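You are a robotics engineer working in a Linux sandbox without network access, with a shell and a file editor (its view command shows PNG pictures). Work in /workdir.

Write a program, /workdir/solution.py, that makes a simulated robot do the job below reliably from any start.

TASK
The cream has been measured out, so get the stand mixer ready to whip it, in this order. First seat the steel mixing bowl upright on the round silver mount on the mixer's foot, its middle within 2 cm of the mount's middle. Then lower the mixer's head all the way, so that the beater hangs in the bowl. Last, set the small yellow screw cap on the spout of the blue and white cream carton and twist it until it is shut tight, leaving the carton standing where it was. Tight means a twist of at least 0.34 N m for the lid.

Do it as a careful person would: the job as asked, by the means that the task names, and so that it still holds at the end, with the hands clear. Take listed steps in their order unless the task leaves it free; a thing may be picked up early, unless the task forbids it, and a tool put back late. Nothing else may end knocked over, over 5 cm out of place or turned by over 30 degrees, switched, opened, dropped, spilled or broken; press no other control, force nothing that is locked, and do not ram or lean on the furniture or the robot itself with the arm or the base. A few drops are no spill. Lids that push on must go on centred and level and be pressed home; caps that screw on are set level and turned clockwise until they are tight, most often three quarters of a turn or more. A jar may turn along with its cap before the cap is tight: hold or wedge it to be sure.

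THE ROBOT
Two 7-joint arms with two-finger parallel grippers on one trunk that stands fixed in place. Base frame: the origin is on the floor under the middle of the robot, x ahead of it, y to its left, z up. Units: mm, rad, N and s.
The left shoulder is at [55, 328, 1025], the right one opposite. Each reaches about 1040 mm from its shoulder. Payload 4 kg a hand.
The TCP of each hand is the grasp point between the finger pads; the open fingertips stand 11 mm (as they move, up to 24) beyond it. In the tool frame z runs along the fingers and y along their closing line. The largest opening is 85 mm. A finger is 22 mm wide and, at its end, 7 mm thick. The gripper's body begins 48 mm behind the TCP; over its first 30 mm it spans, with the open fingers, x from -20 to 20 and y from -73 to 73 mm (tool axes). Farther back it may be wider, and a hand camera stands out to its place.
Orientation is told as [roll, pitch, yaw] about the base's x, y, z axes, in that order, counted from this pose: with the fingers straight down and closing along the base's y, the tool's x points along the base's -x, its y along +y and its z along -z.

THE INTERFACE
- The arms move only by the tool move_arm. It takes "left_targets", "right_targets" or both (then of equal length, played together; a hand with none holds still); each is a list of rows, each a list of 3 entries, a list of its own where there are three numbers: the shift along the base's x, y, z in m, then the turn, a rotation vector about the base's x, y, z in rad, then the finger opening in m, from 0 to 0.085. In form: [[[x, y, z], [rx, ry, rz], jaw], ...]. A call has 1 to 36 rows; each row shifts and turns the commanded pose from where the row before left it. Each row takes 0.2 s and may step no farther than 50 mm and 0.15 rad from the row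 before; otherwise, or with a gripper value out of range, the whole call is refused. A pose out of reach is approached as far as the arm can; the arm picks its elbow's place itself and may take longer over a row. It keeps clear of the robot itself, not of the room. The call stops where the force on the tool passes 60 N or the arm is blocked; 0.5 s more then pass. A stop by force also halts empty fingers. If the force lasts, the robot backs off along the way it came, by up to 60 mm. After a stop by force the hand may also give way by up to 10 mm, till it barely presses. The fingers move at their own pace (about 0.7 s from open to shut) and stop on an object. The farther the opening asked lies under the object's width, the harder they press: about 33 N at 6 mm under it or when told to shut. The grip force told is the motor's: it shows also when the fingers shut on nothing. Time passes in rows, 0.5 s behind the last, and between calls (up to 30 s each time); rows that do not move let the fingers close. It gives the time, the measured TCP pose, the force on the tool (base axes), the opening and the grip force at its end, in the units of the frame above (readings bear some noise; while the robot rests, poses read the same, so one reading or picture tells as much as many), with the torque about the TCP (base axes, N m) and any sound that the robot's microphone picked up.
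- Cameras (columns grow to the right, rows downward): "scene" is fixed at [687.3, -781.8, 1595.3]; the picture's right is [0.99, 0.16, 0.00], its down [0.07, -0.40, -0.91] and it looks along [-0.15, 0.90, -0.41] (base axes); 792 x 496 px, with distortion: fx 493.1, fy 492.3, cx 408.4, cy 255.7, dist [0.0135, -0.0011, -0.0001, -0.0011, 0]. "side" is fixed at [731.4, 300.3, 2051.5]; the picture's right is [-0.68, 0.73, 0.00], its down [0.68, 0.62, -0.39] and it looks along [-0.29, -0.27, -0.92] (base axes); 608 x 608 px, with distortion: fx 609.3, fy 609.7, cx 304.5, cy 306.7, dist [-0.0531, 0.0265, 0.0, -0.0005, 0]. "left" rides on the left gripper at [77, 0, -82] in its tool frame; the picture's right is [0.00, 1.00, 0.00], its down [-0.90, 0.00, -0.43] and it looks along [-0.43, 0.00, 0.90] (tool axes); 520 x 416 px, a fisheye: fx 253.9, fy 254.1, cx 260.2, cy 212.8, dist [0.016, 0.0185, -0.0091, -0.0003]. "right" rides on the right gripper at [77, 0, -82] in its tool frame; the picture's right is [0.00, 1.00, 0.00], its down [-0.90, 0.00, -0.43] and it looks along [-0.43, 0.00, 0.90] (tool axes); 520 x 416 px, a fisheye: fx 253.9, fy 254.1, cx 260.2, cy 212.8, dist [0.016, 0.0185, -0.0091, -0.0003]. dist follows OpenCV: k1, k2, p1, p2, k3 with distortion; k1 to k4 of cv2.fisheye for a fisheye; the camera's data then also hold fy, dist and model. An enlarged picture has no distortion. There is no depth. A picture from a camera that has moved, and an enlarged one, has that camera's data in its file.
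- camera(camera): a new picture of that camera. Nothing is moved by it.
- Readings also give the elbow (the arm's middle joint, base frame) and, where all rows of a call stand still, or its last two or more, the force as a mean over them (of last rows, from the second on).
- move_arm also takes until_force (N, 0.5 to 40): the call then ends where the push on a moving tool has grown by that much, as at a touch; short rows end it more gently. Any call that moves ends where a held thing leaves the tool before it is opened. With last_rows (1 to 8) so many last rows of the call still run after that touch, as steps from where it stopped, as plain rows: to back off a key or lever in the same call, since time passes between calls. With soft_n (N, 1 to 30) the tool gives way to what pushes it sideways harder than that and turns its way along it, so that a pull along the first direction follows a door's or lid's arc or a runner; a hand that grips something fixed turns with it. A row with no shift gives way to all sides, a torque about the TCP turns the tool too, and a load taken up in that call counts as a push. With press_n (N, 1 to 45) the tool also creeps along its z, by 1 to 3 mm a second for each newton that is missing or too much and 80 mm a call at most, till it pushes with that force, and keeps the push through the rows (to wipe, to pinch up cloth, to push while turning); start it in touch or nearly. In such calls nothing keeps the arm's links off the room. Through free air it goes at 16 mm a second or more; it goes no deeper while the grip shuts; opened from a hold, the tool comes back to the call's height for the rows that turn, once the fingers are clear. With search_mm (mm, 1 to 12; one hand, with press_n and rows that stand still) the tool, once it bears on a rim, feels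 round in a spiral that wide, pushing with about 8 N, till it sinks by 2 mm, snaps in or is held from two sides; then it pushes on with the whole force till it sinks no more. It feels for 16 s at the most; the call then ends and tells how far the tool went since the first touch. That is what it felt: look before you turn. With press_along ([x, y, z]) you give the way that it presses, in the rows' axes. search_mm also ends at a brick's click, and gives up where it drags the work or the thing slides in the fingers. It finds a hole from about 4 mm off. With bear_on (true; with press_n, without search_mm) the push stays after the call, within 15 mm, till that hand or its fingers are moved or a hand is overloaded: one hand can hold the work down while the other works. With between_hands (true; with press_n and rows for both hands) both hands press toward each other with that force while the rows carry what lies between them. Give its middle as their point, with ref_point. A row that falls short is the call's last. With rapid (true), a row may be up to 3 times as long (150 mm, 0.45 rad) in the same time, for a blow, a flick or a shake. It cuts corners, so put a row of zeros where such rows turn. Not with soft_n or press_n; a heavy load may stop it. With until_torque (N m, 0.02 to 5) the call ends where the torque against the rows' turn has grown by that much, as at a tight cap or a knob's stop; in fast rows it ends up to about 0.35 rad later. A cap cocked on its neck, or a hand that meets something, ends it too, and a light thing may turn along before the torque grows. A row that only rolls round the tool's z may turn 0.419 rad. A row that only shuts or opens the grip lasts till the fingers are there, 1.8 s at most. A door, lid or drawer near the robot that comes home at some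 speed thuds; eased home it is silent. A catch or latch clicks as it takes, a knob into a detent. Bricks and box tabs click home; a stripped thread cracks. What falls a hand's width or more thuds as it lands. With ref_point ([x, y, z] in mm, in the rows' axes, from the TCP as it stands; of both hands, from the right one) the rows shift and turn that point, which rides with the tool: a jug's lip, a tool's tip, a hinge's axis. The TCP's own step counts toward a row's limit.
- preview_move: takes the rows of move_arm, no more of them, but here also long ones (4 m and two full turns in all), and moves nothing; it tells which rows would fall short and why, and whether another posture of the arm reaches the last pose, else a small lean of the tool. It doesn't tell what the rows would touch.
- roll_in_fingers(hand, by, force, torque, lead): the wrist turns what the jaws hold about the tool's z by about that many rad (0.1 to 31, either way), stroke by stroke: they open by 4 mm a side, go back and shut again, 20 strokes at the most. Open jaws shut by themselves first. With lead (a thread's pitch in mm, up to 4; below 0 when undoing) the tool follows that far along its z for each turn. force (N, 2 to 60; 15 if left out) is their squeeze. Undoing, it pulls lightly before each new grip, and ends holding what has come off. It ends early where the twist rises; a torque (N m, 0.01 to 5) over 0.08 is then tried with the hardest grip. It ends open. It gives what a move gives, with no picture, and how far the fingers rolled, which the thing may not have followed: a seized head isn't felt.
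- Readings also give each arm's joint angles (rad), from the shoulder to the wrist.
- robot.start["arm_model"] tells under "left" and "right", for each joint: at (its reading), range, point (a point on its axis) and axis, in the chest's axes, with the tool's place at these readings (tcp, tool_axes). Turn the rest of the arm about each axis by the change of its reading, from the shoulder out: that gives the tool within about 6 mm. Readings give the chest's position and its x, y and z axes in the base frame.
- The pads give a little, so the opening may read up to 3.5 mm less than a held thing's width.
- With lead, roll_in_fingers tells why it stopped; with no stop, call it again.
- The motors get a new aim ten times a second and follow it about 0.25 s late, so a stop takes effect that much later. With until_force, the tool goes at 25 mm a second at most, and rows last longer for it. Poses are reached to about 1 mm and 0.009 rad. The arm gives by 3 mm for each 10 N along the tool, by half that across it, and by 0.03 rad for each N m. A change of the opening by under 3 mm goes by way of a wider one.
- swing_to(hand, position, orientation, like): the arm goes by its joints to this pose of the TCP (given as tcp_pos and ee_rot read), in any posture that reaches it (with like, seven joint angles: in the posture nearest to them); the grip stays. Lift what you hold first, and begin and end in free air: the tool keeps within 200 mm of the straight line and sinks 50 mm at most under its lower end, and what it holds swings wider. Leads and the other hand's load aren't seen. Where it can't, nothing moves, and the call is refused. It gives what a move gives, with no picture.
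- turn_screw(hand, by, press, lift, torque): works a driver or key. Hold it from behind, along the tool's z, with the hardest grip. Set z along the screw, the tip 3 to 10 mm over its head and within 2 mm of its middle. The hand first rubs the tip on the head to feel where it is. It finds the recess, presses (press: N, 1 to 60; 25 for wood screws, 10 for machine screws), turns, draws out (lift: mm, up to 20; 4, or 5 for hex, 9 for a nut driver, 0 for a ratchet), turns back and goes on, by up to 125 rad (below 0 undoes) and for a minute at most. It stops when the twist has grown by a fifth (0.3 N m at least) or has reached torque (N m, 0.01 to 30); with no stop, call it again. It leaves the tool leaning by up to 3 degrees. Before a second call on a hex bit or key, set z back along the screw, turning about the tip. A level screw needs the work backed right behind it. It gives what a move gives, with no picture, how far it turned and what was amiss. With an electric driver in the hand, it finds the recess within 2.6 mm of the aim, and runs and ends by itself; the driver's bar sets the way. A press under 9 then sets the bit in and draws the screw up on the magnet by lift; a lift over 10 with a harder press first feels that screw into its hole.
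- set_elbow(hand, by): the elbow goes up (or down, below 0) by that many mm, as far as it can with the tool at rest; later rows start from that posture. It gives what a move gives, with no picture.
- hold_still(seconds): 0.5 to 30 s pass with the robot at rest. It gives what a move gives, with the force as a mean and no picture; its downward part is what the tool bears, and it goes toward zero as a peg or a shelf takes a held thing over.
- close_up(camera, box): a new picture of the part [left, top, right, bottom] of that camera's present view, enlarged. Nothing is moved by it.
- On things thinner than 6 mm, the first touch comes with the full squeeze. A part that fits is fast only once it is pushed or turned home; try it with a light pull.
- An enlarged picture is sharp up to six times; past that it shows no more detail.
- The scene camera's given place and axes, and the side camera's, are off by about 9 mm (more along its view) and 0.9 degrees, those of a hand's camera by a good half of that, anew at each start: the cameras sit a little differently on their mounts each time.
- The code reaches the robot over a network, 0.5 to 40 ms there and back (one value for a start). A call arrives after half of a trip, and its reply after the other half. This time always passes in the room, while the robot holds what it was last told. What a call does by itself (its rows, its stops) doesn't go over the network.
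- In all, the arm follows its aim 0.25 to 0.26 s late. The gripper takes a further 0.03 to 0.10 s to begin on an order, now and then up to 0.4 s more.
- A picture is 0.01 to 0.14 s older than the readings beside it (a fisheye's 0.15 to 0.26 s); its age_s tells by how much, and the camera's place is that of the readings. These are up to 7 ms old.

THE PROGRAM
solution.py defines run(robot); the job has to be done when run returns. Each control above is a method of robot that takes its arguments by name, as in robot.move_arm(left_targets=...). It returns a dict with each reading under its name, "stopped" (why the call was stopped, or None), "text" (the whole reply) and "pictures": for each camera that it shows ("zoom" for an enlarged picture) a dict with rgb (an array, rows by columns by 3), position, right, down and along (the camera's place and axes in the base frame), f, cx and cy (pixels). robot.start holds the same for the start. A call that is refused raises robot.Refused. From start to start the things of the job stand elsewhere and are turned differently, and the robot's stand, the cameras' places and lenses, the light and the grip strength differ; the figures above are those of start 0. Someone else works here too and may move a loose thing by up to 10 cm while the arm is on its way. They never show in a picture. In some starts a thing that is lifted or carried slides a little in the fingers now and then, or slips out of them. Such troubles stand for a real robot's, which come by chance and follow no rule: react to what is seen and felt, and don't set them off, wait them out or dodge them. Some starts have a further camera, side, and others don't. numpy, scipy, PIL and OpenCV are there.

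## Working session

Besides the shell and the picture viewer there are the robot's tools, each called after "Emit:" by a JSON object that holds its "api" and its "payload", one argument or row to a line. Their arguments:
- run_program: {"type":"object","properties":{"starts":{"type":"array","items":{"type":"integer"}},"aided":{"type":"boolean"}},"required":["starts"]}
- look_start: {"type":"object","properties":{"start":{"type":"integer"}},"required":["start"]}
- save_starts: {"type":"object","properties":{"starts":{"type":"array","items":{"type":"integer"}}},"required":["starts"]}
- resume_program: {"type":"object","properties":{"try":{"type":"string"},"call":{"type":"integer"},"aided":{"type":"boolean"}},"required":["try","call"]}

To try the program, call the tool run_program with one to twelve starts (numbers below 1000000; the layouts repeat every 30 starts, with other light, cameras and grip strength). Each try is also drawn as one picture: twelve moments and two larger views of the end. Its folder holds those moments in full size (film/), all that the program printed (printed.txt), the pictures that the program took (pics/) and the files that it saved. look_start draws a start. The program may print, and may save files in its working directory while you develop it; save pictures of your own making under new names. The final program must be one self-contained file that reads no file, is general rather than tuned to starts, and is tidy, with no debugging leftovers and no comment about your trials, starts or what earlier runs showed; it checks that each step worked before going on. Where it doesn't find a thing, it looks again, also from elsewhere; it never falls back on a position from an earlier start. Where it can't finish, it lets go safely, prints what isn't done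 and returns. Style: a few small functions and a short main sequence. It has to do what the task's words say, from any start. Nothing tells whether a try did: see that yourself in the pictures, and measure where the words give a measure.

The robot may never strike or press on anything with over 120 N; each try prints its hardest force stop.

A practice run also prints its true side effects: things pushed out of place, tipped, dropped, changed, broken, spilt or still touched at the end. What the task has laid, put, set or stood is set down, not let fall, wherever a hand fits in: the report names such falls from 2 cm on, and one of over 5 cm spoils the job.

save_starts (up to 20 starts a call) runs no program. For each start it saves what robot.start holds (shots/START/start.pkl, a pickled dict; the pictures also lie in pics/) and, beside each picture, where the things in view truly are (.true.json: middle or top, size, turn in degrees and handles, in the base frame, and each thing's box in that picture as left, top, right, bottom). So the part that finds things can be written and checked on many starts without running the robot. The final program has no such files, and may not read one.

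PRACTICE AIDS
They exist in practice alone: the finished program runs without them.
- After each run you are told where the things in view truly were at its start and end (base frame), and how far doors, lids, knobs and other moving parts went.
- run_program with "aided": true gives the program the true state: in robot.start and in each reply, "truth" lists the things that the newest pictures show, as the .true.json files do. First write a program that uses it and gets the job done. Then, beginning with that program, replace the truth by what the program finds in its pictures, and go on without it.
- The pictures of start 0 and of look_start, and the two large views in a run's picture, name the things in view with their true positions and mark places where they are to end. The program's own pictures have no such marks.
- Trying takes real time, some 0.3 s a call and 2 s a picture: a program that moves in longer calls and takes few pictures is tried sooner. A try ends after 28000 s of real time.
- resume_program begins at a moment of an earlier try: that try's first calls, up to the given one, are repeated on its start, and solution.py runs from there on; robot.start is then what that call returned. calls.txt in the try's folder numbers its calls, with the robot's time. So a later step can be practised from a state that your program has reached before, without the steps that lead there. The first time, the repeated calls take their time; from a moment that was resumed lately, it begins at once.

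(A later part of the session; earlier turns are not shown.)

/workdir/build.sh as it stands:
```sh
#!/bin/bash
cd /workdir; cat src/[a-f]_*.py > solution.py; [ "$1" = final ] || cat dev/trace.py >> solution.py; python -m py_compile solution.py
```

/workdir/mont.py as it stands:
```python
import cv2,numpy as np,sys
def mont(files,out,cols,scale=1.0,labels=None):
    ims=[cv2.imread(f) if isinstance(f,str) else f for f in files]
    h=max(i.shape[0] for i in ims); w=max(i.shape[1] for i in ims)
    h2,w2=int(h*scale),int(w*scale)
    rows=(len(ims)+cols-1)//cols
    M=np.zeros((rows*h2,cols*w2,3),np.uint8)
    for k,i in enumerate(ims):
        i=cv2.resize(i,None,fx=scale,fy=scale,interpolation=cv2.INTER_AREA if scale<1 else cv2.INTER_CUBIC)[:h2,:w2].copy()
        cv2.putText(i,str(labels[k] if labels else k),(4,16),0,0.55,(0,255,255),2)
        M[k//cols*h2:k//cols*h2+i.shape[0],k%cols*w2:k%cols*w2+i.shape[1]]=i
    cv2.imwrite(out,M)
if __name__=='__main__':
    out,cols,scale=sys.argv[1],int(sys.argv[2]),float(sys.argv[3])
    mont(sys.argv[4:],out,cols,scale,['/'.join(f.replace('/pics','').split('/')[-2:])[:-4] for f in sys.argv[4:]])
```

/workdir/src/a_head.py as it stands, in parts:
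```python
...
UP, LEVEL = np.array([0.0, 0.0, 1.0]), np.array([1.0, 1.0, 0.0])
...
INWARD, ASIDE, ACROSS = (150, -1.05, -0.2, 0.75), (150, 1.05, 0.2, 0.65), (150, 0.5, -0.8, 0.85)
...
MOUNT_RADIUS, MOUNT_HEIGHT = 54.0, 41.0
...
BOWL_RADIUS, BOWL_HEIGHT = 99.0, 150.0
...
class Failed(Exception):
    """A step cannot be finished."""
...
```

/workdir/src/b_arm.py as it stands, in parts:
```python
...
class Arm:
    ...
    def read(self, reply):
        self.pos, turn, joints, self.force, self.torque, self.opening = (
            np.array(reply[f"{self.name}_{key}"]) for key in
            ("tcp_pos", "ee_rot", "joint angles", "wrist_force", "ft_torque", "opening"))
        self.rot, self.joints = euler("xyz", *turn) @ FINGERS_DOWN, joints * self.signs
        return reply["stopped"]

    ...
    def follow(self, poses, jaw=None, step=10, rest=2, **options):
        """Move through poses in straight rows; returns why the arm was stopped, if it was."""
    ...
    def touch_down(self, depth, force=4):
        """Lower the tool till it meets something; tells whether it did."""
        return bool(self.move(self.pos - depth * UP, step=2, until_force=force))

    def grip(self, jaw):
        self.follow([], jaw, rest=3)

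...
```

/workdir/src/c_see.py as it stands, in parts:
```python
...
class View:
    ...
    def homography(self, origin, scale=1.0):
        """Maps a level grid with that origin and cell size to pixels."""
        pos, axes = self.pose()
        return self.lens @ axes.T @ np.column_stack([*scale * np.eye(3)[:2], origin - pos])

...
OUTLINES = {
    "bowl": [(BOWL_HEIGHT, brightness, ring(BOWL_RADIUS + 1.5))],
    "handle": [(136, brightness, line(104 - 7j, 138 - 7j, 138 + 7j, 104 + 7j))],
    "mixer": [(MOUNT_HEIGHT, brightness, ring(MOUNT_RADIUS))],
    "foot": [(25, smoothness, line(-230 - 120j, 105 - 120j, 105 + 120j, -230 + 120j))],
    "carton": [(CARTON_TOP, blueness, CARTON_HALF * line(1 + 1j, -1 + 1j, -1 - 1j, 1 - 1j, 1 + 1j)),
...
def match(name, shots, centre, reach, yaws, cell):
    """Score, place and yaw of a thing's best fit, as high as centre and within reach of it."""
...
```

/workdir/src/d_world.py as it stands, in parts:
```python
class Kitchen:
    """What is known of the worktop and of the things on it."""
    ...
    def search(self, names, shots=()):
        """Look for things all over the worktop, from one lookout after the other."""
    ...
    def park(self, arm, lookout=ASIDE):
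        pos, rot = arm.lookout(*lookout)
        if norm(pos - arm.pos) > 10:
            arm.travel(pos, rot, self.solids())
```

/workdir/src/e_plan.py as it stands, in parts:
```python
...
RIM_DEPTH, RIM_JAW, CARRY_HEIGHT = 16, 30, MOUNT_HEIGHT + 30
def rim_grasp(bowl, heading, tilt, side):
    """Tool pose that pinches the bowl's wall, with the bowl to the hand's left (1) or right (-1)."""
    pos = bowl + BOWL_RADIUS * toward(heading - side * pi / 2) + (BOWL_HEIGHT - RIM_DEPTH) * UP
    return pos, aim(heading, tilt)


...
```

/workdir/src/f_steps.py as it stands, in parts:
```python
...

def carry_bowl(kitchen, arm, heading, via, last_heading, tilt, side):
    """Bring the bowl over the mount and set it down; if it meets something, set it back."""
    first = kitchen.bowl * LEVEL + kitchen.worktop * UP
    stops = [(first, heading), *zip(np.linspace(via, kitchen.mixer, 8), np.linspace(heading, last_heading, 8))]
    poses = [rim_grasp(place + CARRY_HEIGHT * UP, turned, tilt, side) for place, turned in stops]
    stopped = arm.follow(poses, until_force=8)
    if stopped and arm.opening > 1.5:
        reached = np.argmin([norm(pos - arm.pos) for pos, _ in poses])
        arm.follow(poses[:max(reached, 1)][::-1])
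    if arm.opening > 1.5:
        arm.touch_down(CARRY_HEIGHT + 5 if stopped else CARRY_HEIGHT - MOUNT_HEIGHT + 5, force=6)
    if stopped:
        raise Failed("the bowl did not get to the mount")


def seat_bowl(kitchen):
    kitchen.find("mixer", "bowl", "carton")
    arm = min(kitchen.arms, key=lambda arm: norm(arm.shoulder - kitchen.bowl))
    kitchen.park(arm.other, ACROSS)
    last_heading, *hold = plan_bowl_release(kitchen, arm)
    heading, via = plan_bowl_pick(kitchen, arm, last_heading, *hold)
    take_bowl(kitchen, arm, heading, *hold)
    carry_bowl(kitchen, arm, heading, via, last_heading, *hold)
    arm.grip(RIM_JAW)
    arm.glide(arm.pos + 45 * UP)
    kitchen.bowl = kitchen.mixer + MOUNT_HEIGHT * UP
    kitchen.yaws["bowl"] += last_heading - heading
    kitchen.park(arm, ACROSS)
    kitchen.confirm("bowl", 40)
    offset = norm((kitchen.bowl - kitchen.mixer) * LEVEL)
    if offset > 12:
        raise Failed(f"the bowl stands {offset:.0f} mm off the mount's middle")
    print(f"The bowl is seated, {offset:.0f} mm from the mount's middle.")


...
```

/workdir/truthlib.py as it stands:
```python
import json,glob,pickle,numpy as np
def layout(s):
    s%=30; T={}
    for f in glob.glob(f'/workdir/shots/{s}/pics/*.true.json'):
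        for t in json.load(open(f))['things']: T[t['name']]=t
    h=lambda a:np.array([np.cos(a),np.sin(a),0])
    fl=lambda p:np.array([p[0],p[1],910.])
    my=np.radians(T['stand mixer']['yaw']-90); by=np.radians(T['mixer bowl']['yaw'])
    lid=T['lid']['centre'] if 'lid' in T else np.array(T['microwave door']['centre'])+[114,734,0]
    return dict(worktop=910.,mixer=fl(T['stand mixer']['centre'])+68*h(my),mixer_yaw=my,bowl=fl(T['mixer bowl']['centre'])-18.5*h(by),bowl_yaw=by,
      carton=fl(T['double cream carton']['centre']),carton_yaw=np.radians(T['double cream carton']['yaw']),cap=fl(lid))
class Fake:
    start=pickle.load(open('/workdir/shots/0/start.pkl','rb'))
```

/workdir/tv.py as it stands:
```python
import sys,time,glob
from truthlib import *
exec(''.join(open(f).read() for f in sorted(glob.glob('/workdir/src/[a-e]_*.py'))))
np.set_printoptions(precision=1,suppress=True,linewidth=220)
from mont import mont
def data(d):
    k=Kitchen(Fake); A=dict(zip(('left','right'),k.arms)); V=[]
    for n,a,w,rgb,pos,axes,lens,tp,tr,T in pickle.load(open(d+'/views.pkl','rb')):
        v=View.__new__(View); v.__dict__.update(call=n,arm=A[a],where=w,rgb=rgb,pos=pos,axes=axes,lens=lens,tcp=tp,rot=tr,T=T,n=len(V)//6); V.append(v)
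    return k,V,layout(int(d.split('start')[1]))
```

Emit:
{"api": "run_program", "payload": {
  "starts": [0],
  "aided": true
}}

```text
start 0: the program crashed; ended at 124 s after 70 calls; force stops 0; side effects: none; picture: runs/014_start0/film.png
truly, at the start (base frame, mm): mixer bowl middle [515.0, -223.0, 985.0], turned 90.0 degrees; stand mixer middle [688.0, 20.0, 1022.0], turned -90.0 degrees; stand mixer head middle [784.0, 20.0, 1272.0], turned to 50.0 degrees (shut 0.0, open 50.0); double cream carton middle [599.0, 285.0, 976.0], turned 67.0 degrees; microwave door middle [606.0, -494.0, 1061.0], turned to 0.0 degrees (shut 0.0, open 100.0); stand mixer beater middle [614.0, 20.0, 1234.0], turned to 0.0 degrees (shut 0.0, open 180.0); lid middle [720.0, 240.0, 915.0], turned 90.0 degrees
truly, at the end (base frame, mm): mixer bowl middle [613.0, 22.0, 1026.0], turned 131.0 degrees; stand mixer middle [688.0, 20.0, 1022.0], turned -90.0 degrees; stand mixer head middle [784.0, 20.0, 1272.0], turned to 49.9 degrees (shut 0.0, open 50.0); double cream carton middle [599.0, 285.0, 976.0], turned 67.0 degrees; stand mixer beater middle [614.0, 20.0, 1234.0], turned to 0.0 degrees (shut 0.0, open 180.0)
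truly, parts that move: stand mixer head turns from 0 (shut) to 50 (open) degrees: 50 at the start, 49.9 to 50 on the way, 49.9 at the end; microwave door turns from 0 (shut) to 100 (open) degrees: 0 at the start, 0 to 0 on the way, 0 at the end; stand mixer beater turns from 0 (shut) to 180 (open) degrees: 0 at the start, 0 to 0 on the way, 0 at the end; microwave turntable turns from 0 (shut) to 90 (open) degrees: 0 at the start, 0 to 0 on the way, 0 at the end; microwave time dial turns from 0 (shut) to 330 (open) degrees: -0 at the start, -0 to -0 on the way, -0 at the end; microwave stop button slides from 0 (shut) to 2 (open) mm: -0 at the start, -0 to -0 on the way, -0 at the end; stand mixer speed dial turns from 0 (shut) to 120 (open) degrees: 0 at the start, 0 to 0 on the way, 0 at the end; microwave start button slides from 0 (shut) to 2 (open) mm: -0 at the start, -0 to -0 on the way, -0 at the end
Traceback (most recent call last):
  File "solution.py", line 939, in run
    try: _run(_Robot(robot))
         ~~~~^^^^^^^^^^^^^^^
  File "solution.py", line 871, in run
    step(kitchen)
    ~~~~^^^^^^^^^
  File "solution.py", line 744, in seat_bowl
    raise Failed(f"the bowl stands {offset:.0f} mm off the mount's middle")
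<run_path>.Failed: the bowl stands 16 mm off the mount's middle
```

```bash
cd /workdir && cut -c1-170 runs/014_start0/trace.txt | grep -v swing | tail -n +3
```

```text
   calibrate 911.1 [  3.3  -1.5 -12.5  -3.1  -2.8  -0.1] [ 1.4 -1.1  2.6  5.3  1.4 -3.8]
   see mixer  0.95 [616.   22.  911.1] 0 err[-4.  2.] true z1022.0 yaw-90.0 tilt0
   see foot  0.83 [616.   18.  911.1] -180 
   see bowl  0.93 [ 514.  -240.   911.1] 0 err[-1.   1.5] true z985.0 yaw90.0 tilt0
   see bowl  0.37 [ 496.  -222.   952.1] 0 err[-19.   19.5] true z985.0 yaw90.0 tilt0
   see handle  0.82 [ 516.  -236.   911.1] 92 
   see carton  0.56 [598.  286.  911.1] -30 err[-1.  1.] true z976.0 yaw67.0 tilt0
   see carton  0.22 [601.2 286.8 911.1] -23 err[2.2 1.8] true z976.0 yaw67.0 tilt0
   see cap  0.74 [716.  240.  911.1] 0 err[-4.  0.] true z915.0 yaw90.0 tilt0
   see cap  0.36 [714.8 240.  911.1] 0 err[-5.2  0. ] true z915.0 yaw90.0 tilt0
   see mixer l 0.88 [614.   22.  911.1] 0 err[-6.  2.] true z1022.0 yaw-90.0 tilt0
   see bowl r 0.71 [ 512.  -240.   911.1] 0 err[-3.   1.5] true z985.0 yaw90.0 tilt0
   see carton l 0.69 [597.2 284.8 911.1] -20 err[-1.8 -0.2] true z976.0 yaw67.0 tilt0
   see carton l 0.46 [597.2 285.6 911.1] -23 err[-1.8  0.6] true z976.0 yaw67.0 tilt0
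   best seat the bowl ease 14
   plan_bowl_release [48. 46.] 1.0
   best carry the bowl ease 19
   plan_bowl_pick 8.0 [ 459.5 -171.8  911.1]
#45 65.3 r take_bowl/grip [ 353.9 -235.  1421. ] F[ 0.  -0.4  0.1] T[0.0, -0.02, -0.01] o29.8 g0.0
#48 73.3 r take_bowl/travel/glide [ 525.2 -337.  1135.6] F[-0.1  0.5 -0.3] T[0.0, 0.01, 0.0] o29.8 g0.1
   see bowl r 0.76 [ 514.  -240.   911.1] 0 err[-1.   1.5] true z985.0 yaw90.0 tilt0
#51 77.1 r take_bowl/glide/move [ 529.  -339.8 1090.3] F[0.  0.  0.2] T[0.0, -0.01, 0.04] o29.8 g0.0
   load r F[ 0.4 -0.3 -0.5] T[ 0. -1. -2.] other T
#55 82.8 r take_bowl/glide/move [ 526.6 -336.7 1044.8] F[-0.1  0.1 -0.1] T[0.0, 0.01, 0.0] o29.8 g0.1
#56 84.3 r take_bowl/grip [ 527.2 -336.8 1044.7] F[ 0.5 -0.7  2.7] T[-0.06, 0.22, -0.1] o7.1 g33.1
#57 86.4 r take_bowl/move [ 527.7 -338.7 1067.8] F[-0.3  0.3 -7.7] T[-0.64, -0.16, -0.03] o7.7 g32.7
   load r F[ 0.   0.1 -7.4] T[-63. -11.   1.] other T
#61 103.1 r carry_bowl [ 609.9 -132.6 1117.3] F[-0.6 -0.9 -7.2] T[-0.52, -0.35, 0.05] o7.7 g33.2
#62 108.7 r carry_bowl [ 687.2  -44.3 1118. ] F[-0.7  1.  -7.7] T[-0.4, -0.49, 0.04] o7.7 g32.9
#63 111.4 r carry_bowl/touch_down/move [ 687.   -45.2 1101.2] F[ 0.2  0.9 -6.3] T[-0.3, -0.34, 0.01] o7.6 g33.1 stopped in row 11 (right hand): the force on the tool chan
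#64 113.0 r grip [ 687.3  -44.7 1102.5] F[ 1.9 -1.4  0.3] T[0.01, 0.02, 0.03] o30.6 g1.0
#65 115.7 r glide/move [ 687.4  -43.5 1147. ] F[-0.3  0.2 -0.1] T[-0.05, 0.0, 0.01] o29.9 g0.2
#66 119.0 r park/travel/glide [ 656.1  -96.2 1147.4] F[ 0.2 -0.7  0.5] T[-0.02, 0.03, 0.03] o29.9 g0.1
   see bowl l 0.88 [624.   10.  952.1] 0 err[-1.1  2. ] true z1026.0 yaw131.0 tilt0
!! FAILED the bowl stands 16 mm off the mount's middle
```

```bash
cd /workdir && python - <<'EOF'
s=open('src/f_steps.py').read()
a=s.index("def carry_bowl"); b=s.index("def seat_bowl")
s=s[:a]+'''def set_bowl_down(arm, place, *grasp):
    """The bowl hangs askew from its rim: feel by how much, land its low edge, then roll it level."""
    pos, rot = rim_grasp(place, *grasp)
    arm.touch_down(arm.pos[2] - pos[2] + 3)
    sag, inward = arm.pos[2] - pos[2], (place - pos) * LEVEL / BOWL_RADIUS
    landing = pos + sag * (UP + 0.9 * inward)
    arm.follow([(arm.pos + 5 * UP, rot), (landing + 5 * UP, rot)], step=4)
    arm.follow([(landing, rot), (pos, rot)], step=2, until_force=16)


def carry_bowl(kitchen, arm, heading, via, last_heading, *hold):
    """Bring the bowl over the mount and set it down; if it meets something, set it back."""
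    first = kitchen.bowl * LEVEL + kitchen.worktop * UP
    stops = [(first, heading), *zip(np.linspace(via, kitchen.mixer, 8), np.linspace(heading, last_heading, 8))]
    poses = [rim_grasp(place + CARRY_HEIGHT * UP, turned, *hold) for place, turned in stops]
    if not arm.follow(poses, until_force=8):
        return set_bowl_down(arm, kitchen.mixer + MOUNT_HEIGHT * UP, last_heading, *hold)
    if arm.opening > 1.5:
        reached = np.argmin([norm(pos - arm.pos) for pos, _ in poses])
        arm.follow(poses[:max(reached, 1)][::-1])
        set_bowl_down(arm, kitchen.bowl, heading, *hold)
    raise Failed("the bowl did not get to the mount")


'''+s[b:]
s=s[:s.index("def run")]+'''def let_go(kitchen):
    """Open both hands and take them out of the way."""
    for arm in sorted(kitchen.arms, key=lambda arm: -arm.pos[2]):
        if arm.jaw < arm.opening - 1:
            arm.grip(min(arm.opening + 20, 85))
        kitchen.park(arm, ACROSS)


def attempt(step, kitchen, troubles, tries=4):
    for _ in range(tries):
        try:
            step(kitchen)
            return True
        except troubles as trouble:
            print(f"Trouble: {trouble}")
            let_go(kitchen)
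    return False


def run(robot):
    kitchen = Kitchen(robot)
    for step in (survey, seat_bowl, lower_head, cap_carton):
        if not attempt(step, kitchen, (Failed, robot.Refused)):
            return
    let_go(kitchen)
'''
open('src/f_steps.py','w').write(s)
EOF
./build.sh
```

```text
(no output)
```

Emit:
{"api": "run_program", "payload": {
  "starts": [0],
  "aided": true
}}

```text
start 0: the program ran to its end; ended at 506 s after 316 calls; force stops 0; side effects: cream carton/cap was dropped, not set down; picture: runs/015_start0/film.png
truly, at the start (base frame, mm): mixer bowl middle [515.0, -223.0, 985.0], turned 90.0 degrees; stand mixer middle [688.0, 20.0, 1022.0], turned -90.0 degrees; stand mixer head middle [784.0, 20.0, 1272.0], turned to 50.0 degrees (shut 0.0, open 50.0); double cream carton middle [599.0, 285.0, 976.0], turned 67.0 degrees; microwave door middle [606.0, -494.0, 1061.0], turned to 0.0 degrees (shut 0.0, open 100.0); stand mixer beater middle [614.0, 20.0, 1234.0], turned to 0.0 degrees (shut 0.0, open 180.0); lid middle [720.0, 240.0, 915.0], turned 90.0 degrees
truly, at the end (base frame, mm): mixer bowl middle [606.0, 34.0, 1026.0], turned 131.0 degrees; stand mixer middle [688.0, 20.0, 1022.0], turned -90.0 degrees; stand mixer head middle [699.0, 20.0, 1196.0], turned to -0.0 degrees (shut 0.0, open 50.0); double cream carton middle [599.0, 285.0, 976.0], turned 67.0 degrees
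truly, parts that move: stand mixer head turns from 0 (shut) to 50 (open) degrees: 50 at the start, -0 to 50 on the way, -0 at the end; microwave door turns from 0 (shut) to 100 (open) degrees: 0 at the start, 0 to 0 on the way, 0 at the end; stand mixer beater turns from 0 (shut) to 180 (open) degrees: 0 at the start, 0 to 0 on the way, 0 at the end; microwave turntable turns from 0 (shut) to 90 (open) degrees: 0 at the start, 0 to 0 on the way, 0 at the end; microwave time dial turns from 0 (shut) to 330 (open) degrees: -0 at the start, -0 to -0 on the way, -0 at the end; microwave stop button slides from 0 (shut) to 2 (open) mm: -0 at the start, -0 to -0 on the way, -0 at the end; stand mixer speed dial turns from 0 (shut) to 120 (open) degrees: 0 at the start, 0 to 0 on the way, 0 at the end; microwave start button slides from 0 (shut) to 2 (open) mm: -0 at the start, -0 to -0 on the way, -0 at the end
The bowl is seated, 0 mm from the mount's middle.
The head is down.
Trouble: the right arm has no clear way
Trouble: the right arm has no clear way
Trouble: the cap is nowhere to be seen
Trouble: the cap is nowhere to be seen
```

```bash
cd /workdir && cat > tr.sh <<'EOF'
#!/bin/bash
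# tr.sh dir from_pattern [to_pattern]
grep -v 'swing\|park/' /workdir/runs/$1/trace.txt | sed -n "/$2/,/${3:-zzzz}/p" | sed -E 's/stopped in row ([0-9]+) \([a-z]+ hand\): the force on the tool changed.*/TOUCH\1/; s/ +/ /g; s/\[ /[/g; s/ other T//; s/ g[0-9.-]+//; s/\/move//' | cut -c1-${W:-200}
EOF
chmod +x tr.sh; ./tr.sh 015_start0 set_bowl | head -110
```

```text
#63 114.1 r carry_bowl/set_bowl_down/touch_down [689.4 -44.7 1101.8] F[0. 0.9 -6.4] T[-0.32, -0.34, 0.02] o7.2 TOUCH11
#64 116.2 r carry_bowl/set_bowl_down [679.4 -34.2 1107.1] F[0.5 0.1 -7.4] T[-0.39, -0.5, 0.01] o7.8
#65 119.9 r carry_bowl/set_bowl_down [687.1 -44.1 1088.6] F[-0.5 -0.4 0.3] T[-0.33, 0.24, 0.08] o5.9
#66 122.2 r grip [687.5 -44.1 1088.2] F[0.2 -0.7 0.5] T[-0.02, 0.03, 0.03] o30.1
#67 125.0 r glide [687.7 -45.5 1130.4] F[-0.3 -0.5 1.2] T[0.02, 0.04, 0.04] o30.1
 see bowl l 0.88 [616. 22. 952.2] 0 err[-2.1 2. ] true z1026.0 yaw131.0 tilt0
 best lower the head ease 39
 plan_head right [0. 0.6 -1.6]
#74 137.3 r grip [353.6 -235.1 1420.2] F[-0.4 -0.6 -0.3] T[0.02, 0.0, 0.0] o38.1
#78 148.1 r travel/glide [610.6 20. 1430.6] F[0.2 0.2 -0.6] T[0.04, 0.03, 0.0] o38.1
#79 151.1 r glide [658.9 22.9 1413.7] F[0.4 0.2 -0.1] T[-0.03, 0.01, 0.03] o38.1
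#80 152.4 r grip [658.9 22.9 1413.6] F[-0.2 0. -0.4] T[0.03, -0.03, -0.04] o14.1
#81 164.1 r [514.3 22.2 1203.4] F[1.8 0.6 -5. ] T[-0.03, 0.01, -0.03] o14.7 heard: click
#82 166.7 r touch_down [514.8 23. 1196.1] F[-0.1 0.2 2.7] T[-0.02, -0.03, 0.0] o14.5 TOUCH11
#83 167.8 r move [514.9 22.4 1198.3] F[-0.2 0.3 -0.7] T[-0.02, -0.04, 0.0] o38.5
#84 169.9 r move [459.6 22.5 1199.1] F[0.2 -0.6 -0.5] T[0.01, -0.04, 0.0] o38.5
 see carton l 0.63 [597.2 285.6 911.2] -30 err[-1.8 0.6] true z976.0 yaw67.0 tilt0
 see carton l 0.31 [595.6 287.6 911.2] -23 err[-3.4 2.6] true z976.0 yaw67.0 tilt0
 see cap l 0.65 [714.8 242.4 911.2] 0 err[-5.2 2.4] true z915.0 yaw90.0 tilt0
 see cap l 0.35 [714.4 243.6 911.2] 0 err[-5.6 3.6] true z915.0 yaw90.0 tilt0
 best screw on the cap ease 9
 plan_cap left [10. 40. 100.] hold [-10. 85.] 60.0
 best take up the cap ease 23
#94 188.7 l take_cap/grip [318.2 497.3 1378.5] F[-0.6 -0.1 0.4] T[-0.01, 0.02, -0.01] o38.0
#97 196.5 l take_cap/travel/glide [710.8 244.4 976.3] F[0.3 0.9 -0.2] T[0.0, -0.02, 0.01] o38.0
 see cap l 0.82 [720.4 241.6 911.2] 0 err[0.4 1.6] true z915.0 yaw90.0 tilt0
 see cap l 0.50 [720.4 240.8 911.2] 0 err[0.4 0.8] true z915.0 yaw90.0 tilt0
#100 199.4 l take_cap/glide [715.8 241.5 952.8] F[0.7 -0.3 0.2] T[0.04, 0.02, 0.02] o38.0
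 see cap l 0.68 [722.4 240.8 911.2] 0 err[2.4 0.8] true z915.0 yaw90.0 tilt0
 see cap l 0.40 [720.8 240.4 911.2] 0 err[0.8 0.4] true z915.0 yaw90.0 tilt0
#103 201.6 l take_cap [717.9 241.3 949.2] F[0.2 -0.3 -0.3] T[-0.01, -0.01, 0.01] o38.0
#104 204.5 l take_cap/touch_down [719.1 239.7 934.4] F[0.2 1. 0.8] T[0.01, -0.01, -0.04] o38.0 TOUCH12
#105 205.6 l take_cap [717.8 240.3 937.1] F[-0.5 -0.7 0.1] T[0.01, 0.02, -0.01] o38.0
#106 206.9 l take_cap/grip [717.8 240.3 937.1] F[0. 0.3 0.4] T[0.0, 0.01, -0.02] o27.1
#107 209.4 l take_cap [717.4 240.2 975. ] F[-0.3 1. 0.1] T[-0.03, 0.02, -0.03] o27.1
 best screw on the cap ease 9
 plan_cap left [10. 40. 100.] hold [-10. 85.] 60.0
#108 213.0 l travel/glide [702.7 214.2 1027.5] F[0.1 -0.1 0.4] T[0.01, 0.02, -0.01] o26.5
#111 220.5 l travel/glide [563. 260.4 1095.4] F[0.3 -0.3 0.4] T[0.03, 0.01, 0.02] o26.5
#112 222.2 r hold_carton/grip [318.5 -497. 1378.2] F[0.5 0. -0.4] T[-0.01, -0.02, 0.01] o84.6
!! FAILED the right arm has no clear way
#114 226.5 l grip [563. 260.4 1095.3] F[-0.7 -0.2 -0.8] T[0.02, 0.0, 0.01] o46.6 heard: thud
 see carton l 0.69 [597.6 285.6 911.2] -20 err[-1.4 0.6] true z976.0 yaw67.0 tilt0
 see carton l 0.44 [597.6 286. 911.2] -22 err[-1.4 1. ] true z976.0 yaw67.0 tilt0
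 see cap l 0.00 [732.8 250.4 911.2] 0 err[281.8 62.4] true z915.0 yaw98.0 tilt0
 see cap r 0.00 [718.8 250.4 911.2] 0 err[267.8 62.4] true z915.0 yaw98.0 tilt0
#125 243.6 l take_cap/find/search [329.8 206.9 1353.2] F[0.1 0.7 -0.2] T[-0.01, -0.04, 0.0] o46.6
#126 246.4 l take_cap/find/search [341. 158.3 1398.8] F[0. 0.2 -0.9] T[0.0, 0.01, -0.06] o46.6
#131 250.4 r take_cap/find/search [329.7 -206.7 1354.2] F[0.7 -0.5 -0.2] T[0.02, -0.02, 0.03] o84.6
#132 253.3 r take_cap/find/search [341.4 -158. 1398.2] F[0.5 -0.3 0.6] T[-0.02, 0.03, -0.01] o84.6
#137 256.8 l take_cap/find/search [368.9 283.9 1364.8] F[-0.5 -0.2 0.2] T[0.04, 0.01, -0.02] o46.6
#138 259.3 l take_cap/find/search [357.8 394.1 1358.2] F[-0.1 -1.5 0.9] T[0.03, 0.02, -0.03] o46.6
#139 261.6 l take_cap/find/search [318. 497.5 1378.7] F[-0.4 -0.5 -0.9] T[0.01, 0.0, -0.04] o46.6
#144 265.1 r take_cap/find/search [369.3 -283.8 1364.7] F[-0.4 0.4 0.1] T[0.01, -0.02, 0.0] o84.6
#145 267.5 r take_cap/find/search [357.3 -393.4 1357.9] F[0.2 0.6 -0.8] T[0.0, -0.01, 0.01] o84.6
#146 269.9 r take_cap/find/search [317.9 -497. 1378.4] F[-0.3 -0.5 0. ] T[0.0, -0.03, -0.01] o84.6
 see cap 0.75 [450. 188. 911.2] 0 err[-1. 0.] true z915.0 yaw98.0 tilt0
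 see cap 0.36 [447.6 187.2 911.2] 0 err[-3.4 -0.8] true z915.0 yaw98.0 tilt0
 best screw on the cap ease 9
 plan_cap left [10. 40. 100.] hold [-10. 85.] 60.0
 best take up the cap ease 25
#151 273.9 l take_cap/grip [318.3 497.4 1378.5] F[-0.8 -0.6 -0.5] T[0.03, -0.02, 0.01] o38.1
#154 281.8 l take_cap/travel/glide [444.4 187.6 976.2] F[0.3 -0.6 0.4] T[0.02, -0.01, 0.0] o38.1
 see cap l 0.81 [451.6 189.2 911.2] 0 err[0.6 1.2] true z915.0 yaw98.0 tilt0
 see cap l 0.50 [451.2 188.8 911.2] 0 err[0.2 0.8] true z915.0 yaw98.0 tilt0
#157 284.7 l take_cap/glide [447.7 190. 952.8] F[0.4 -0.1 0.4] T[0.0, 0.02, 0.01] o38.1
 see cap l 0.73 [451.2 188.8 911.2] 0 err[0.2 0.8] true z915.0 yaw98.0 tilt0
 see cap l 0.43 [451.2 188.4 911.2] 0 err[0.2 0.4] true z915.0 yaw98.0 tilt0
#160 286.8 l take_cap [447.8 189.9 950.9] F[0.1 -0.5 0. ] T[-0.03, 0.02, -0.01] o38.1
#161 289.6 l take_cap/touch_down [447.9 191.2 934.2] F[0.5 0. -0.6] T[0.0, -0.04, 0.02] o38.1 TOUCH11
#162 290.7 l take_cap [448.2 188.9 937.5] F[-0.6 -0.3 0. ] T[-0.03, -0.02, 0.01] o38.1
#163 292.2 l take_cap/grip [448.2 188.9 937.5] F[0.8 -0.5 0.6] T[0.0, -0.02, 0.0] o27.1
#164 294.8 l take_cap [448.5 188.9 976.2] F[0.7 -0.7 0.1] T[-0.01, -0.05, 0.0] o27.1
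 best screw on the cap ease 9
 plan_cap left [10. 40. 100.] hold [-10. 85.] 60.0
#165 298.3 l travel/glide [422.9 234.8 1004.9] F[-0.4 0.3 1. ] T[0.01, -0.02, 0.03] o27.1
#168 306.4 l travel/glide [565.4 257.1 1095.6] F[-0.3 -0.1 0.6] T[-0.01, -0.01, 0.03] o26.8
#169 307.5 r hold_carton/grip [318.1 -496.8 1378.4] F[0.3 0.5 0.3] T[-0.01, 0.01, -0.01] o84.6
!! FAILED the right arm has no clear way
#172 313.1 l grip [565.3 257. 1095.7] F[-0.1 0.1 0.1] T[0.02, -0.04, -0.02] o47.1 heard: thud, thud
 see carton l 0.69 [597.6 286. 911.2] -20 err[-1.4 1. ] true z976.0 yaw67.0 tilt0
 see carton l 0.43 [597.2 286. 911.2] -23 err[-1.8 1. ] true z976.0 yaw67.0 tilt0
 see cap l 0.00 [455.2 190.4 911.2] 0 err[-113.8 -69.6] true z1071.0 yaw159.0 tilt1
 see cap r 0.00 [445.2 196.4 911.2] 0 err[-123.8 -63.6] true z1071.0 yaw159.0 tilt1
#183 330.2 l take_cap/find/search [330.1 207.5 1354.1] F[0.4 0.5 0.6] T[0.01, 0.0, -0.03] o47.1
#184 333.1 l take_cap/find/search [341.7 158.5 1398.7] F[1.1 -0.6 1.2] T[-0.01, 0.0, 0.01] o47.1
#189 337.1 r take_cap/find/search [329.4 -205.7 1353.4] F[0.3 0.2 0.5] T[0.0, -0.02, 0.0] o84.6
#190 340.0 r take_cap/find/search [341.4 -158. 1398.4] F[1.3 -0.3 -0.9] T[0.01, -0.03, 0.0] o84.6
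#195 343.5 l take_cap/find/search [369.3 283.4 1364.9] F[-0.2 0. 0.2] T[0.04, -0.01, 0.02] o47.1
#196 345.8 l take_cap/find/search [357.3 394. 1358.1] F[-0.3 0.1 0.8] T[-0.02, -0.04, 0.0] o47.1
#197 348.3 l take_cap/find/search [318.1 497.7 1377.9] F[-0.8 -0.1 0. ] T[-0.02, 0.01, -0.02] o47.1
#202 351.8 r take_cap/find/search [369.3 -282.6 1364.9] F[-0.2 0. 0.3] T[0.01, 0.0, 0.0] o84.6
#203 354.2 r take_cap/find/search [357.8 -393.5 1358.5] F[-0.4 -0.6 0.1] T[-0.01, -0.02, 0.02] o84.6
#204 356.6 r take_cap/find/search [318.1 -497.6 1379. ] F[-0.7 -0.1 0.5] T[0.03, 0.01, 0.04] o84.6
 see cap 0.10 [276. -304. 911.2] 0 err[-293. -564.] true z1071.0 yaw159.0 tilt1
 see cap 0.10 [276. -304. 911.2] 0 err[-293. -564.] true z1071.0 yaw159.0 tilt1
 see cap 0.10 [276. -304. 911.2] 0 err[-293. -564.] true z1071.0 yaw159.0 tilt1
#209 362.2 l take_cap/find/search [223.3 607.1 1369.4] F[0.1 0.1 0.2] T[0.0, 0.03, 0.0] o47.1
 see cap 0.10 [276. -304. 911.2] 0 err[-293. -564.] true z1071.0 yaw159.0 tilt1
#214 366.2 r take_cap/find/search [222.9 -606.6 1369.2] F[-0.3 -0.3 0.8] T[-0.03, 0.0, -0.03] o84.6
 see cap 0.10 [276. -304. 911.2] 0 err[-293. -564.] true z1071.0 yaw159.0 tilt1
#219 370.9 l take_cap/find/search [431.7 498.1 1376.9] F[0.1 -1. 0.1] T[-0.01, -0.02, 0.03] o47.1
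#220 373.1 l take_cap/find/search [543. 239.1 1360.8] F[-0.2 -0.6 0.2] T[0.0, 0.0, 0.02] o47.1
 see cap 0.10 [276. -304. 911.2] 0 err[-293. -564.] true z1071.0 yaw159.0 tilt1
#225 378.3 r take_cap/find/search [430.7 -497.5 1376. ] F[0.4 0.4 -0.7] T[0.0, 0.03, 0.02] o84.6
#226 380.8 r take_cap/find/search [543.8 -238.3 1361. ] F[-0.2 0.1 1.1] T[-0.03, -0.01, -0.02] o84.6
 see cap 0.10 [276. -304. 911.2] 0 err[-293. -564.] true z1071.0 yaw159.0 tilt1
#231 386.0 l take_cap/find/search [533.2 225.1 1345.6] F[0.4 -0.4 -0.8] T[-0.08, 0.0, 0.0] o47.1
#232 388.2 l take_cap/find/search [521.7 209.6 1361.4] F[0.5 0.1 0.2] T[0.04, 0.01, 0.0] o47.1
 see cap 0.10 [276. -304. 911.2] 0 err[-293. -564.] true z1071.0 yaw159.0 tilt1
```

```bash
cd /workdir && cat >> tv.py <<'EOF'
import re
def caldata(d):
    k,V,L=data(d); m=re.search(r'calibrate (.*)',open(d+'/trace.txt').read()).group(1); x=np.array(re.findall(r'-?[\d.]+',m),float)
    k.worktop=x[0]; k.arms[0].camera_error,k.arms[1].camera_error=x[1:7],x[7:]
    return k,V,L
def overlay(v,name,place,yaw,crop=None):
    im=v.rgb[...,::-1].copy()
    for h,_,o in OUTLINES[name]:
        o=o*np.exp(1j*yaw); p=cv2.perspectiveTransform(np.c_[o.real,o.imag][None],v.homography(place+h*UP))[0]
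        for q in p[::6]: cv2.circle(im,tuple(np.round(q).astype(int)),0,(0,0,255),-1)
    if crop:
        c=p.mean(0); s=np.ptp(p,axis=0).max()*crop; im=cv2.resize(cv2.getRectSubPix(im,(int(s),int(s)),tuple(np.round(c)+(0.5 if int(s)%2==0 else 0))),(300,300),interpolation=cv2.INTER_NEAREST if s<300 else cv2.INTER_AREA)
    return im
EOF
cat > t7.py <<'EOF'
from tv import *
k,V,L=caldata('runs/015_start0'); ims=[]
for v in V[22:]:
    if v.call>104 or 'cap' not in v.where: continue
    for name in ('cap','carton'):
        c=L[name]*LEVEL+k.worktop*UP; y=L.get(name+'_yaw',0)
        s,p,_=match(name,[[v]],c,8,[y],.4)
        if s>.2: print(v.call,name,round(s,2),p-c,v.pos); ims.append(overlay(v,name,p,y,2.6))
mont(ims,'my/a.png',3)
EOF
python t7.py
```

```text
91 cap 0.35 [-3.6  2.   0. ] [ 330.1  500.  1490.3]
91 carton 0.31 [-3.2  2.4  0. ] [ 330.1  500.  1490.3]
93 cap 0.35 [-5.6  3.6  0. ] [ 330.1  499.9 1490.3]
93 carton 0.31 [-3.2  2.4  0. ] [ 330.1  499.9 1490.3]
99 cap 0.5 [0.4 0.8 0. ] [ 772.3  244.7 1070.3]
102 cap 0.4 [0.8 0.4 0. ] [ 777.   242.1 1046.8]
```

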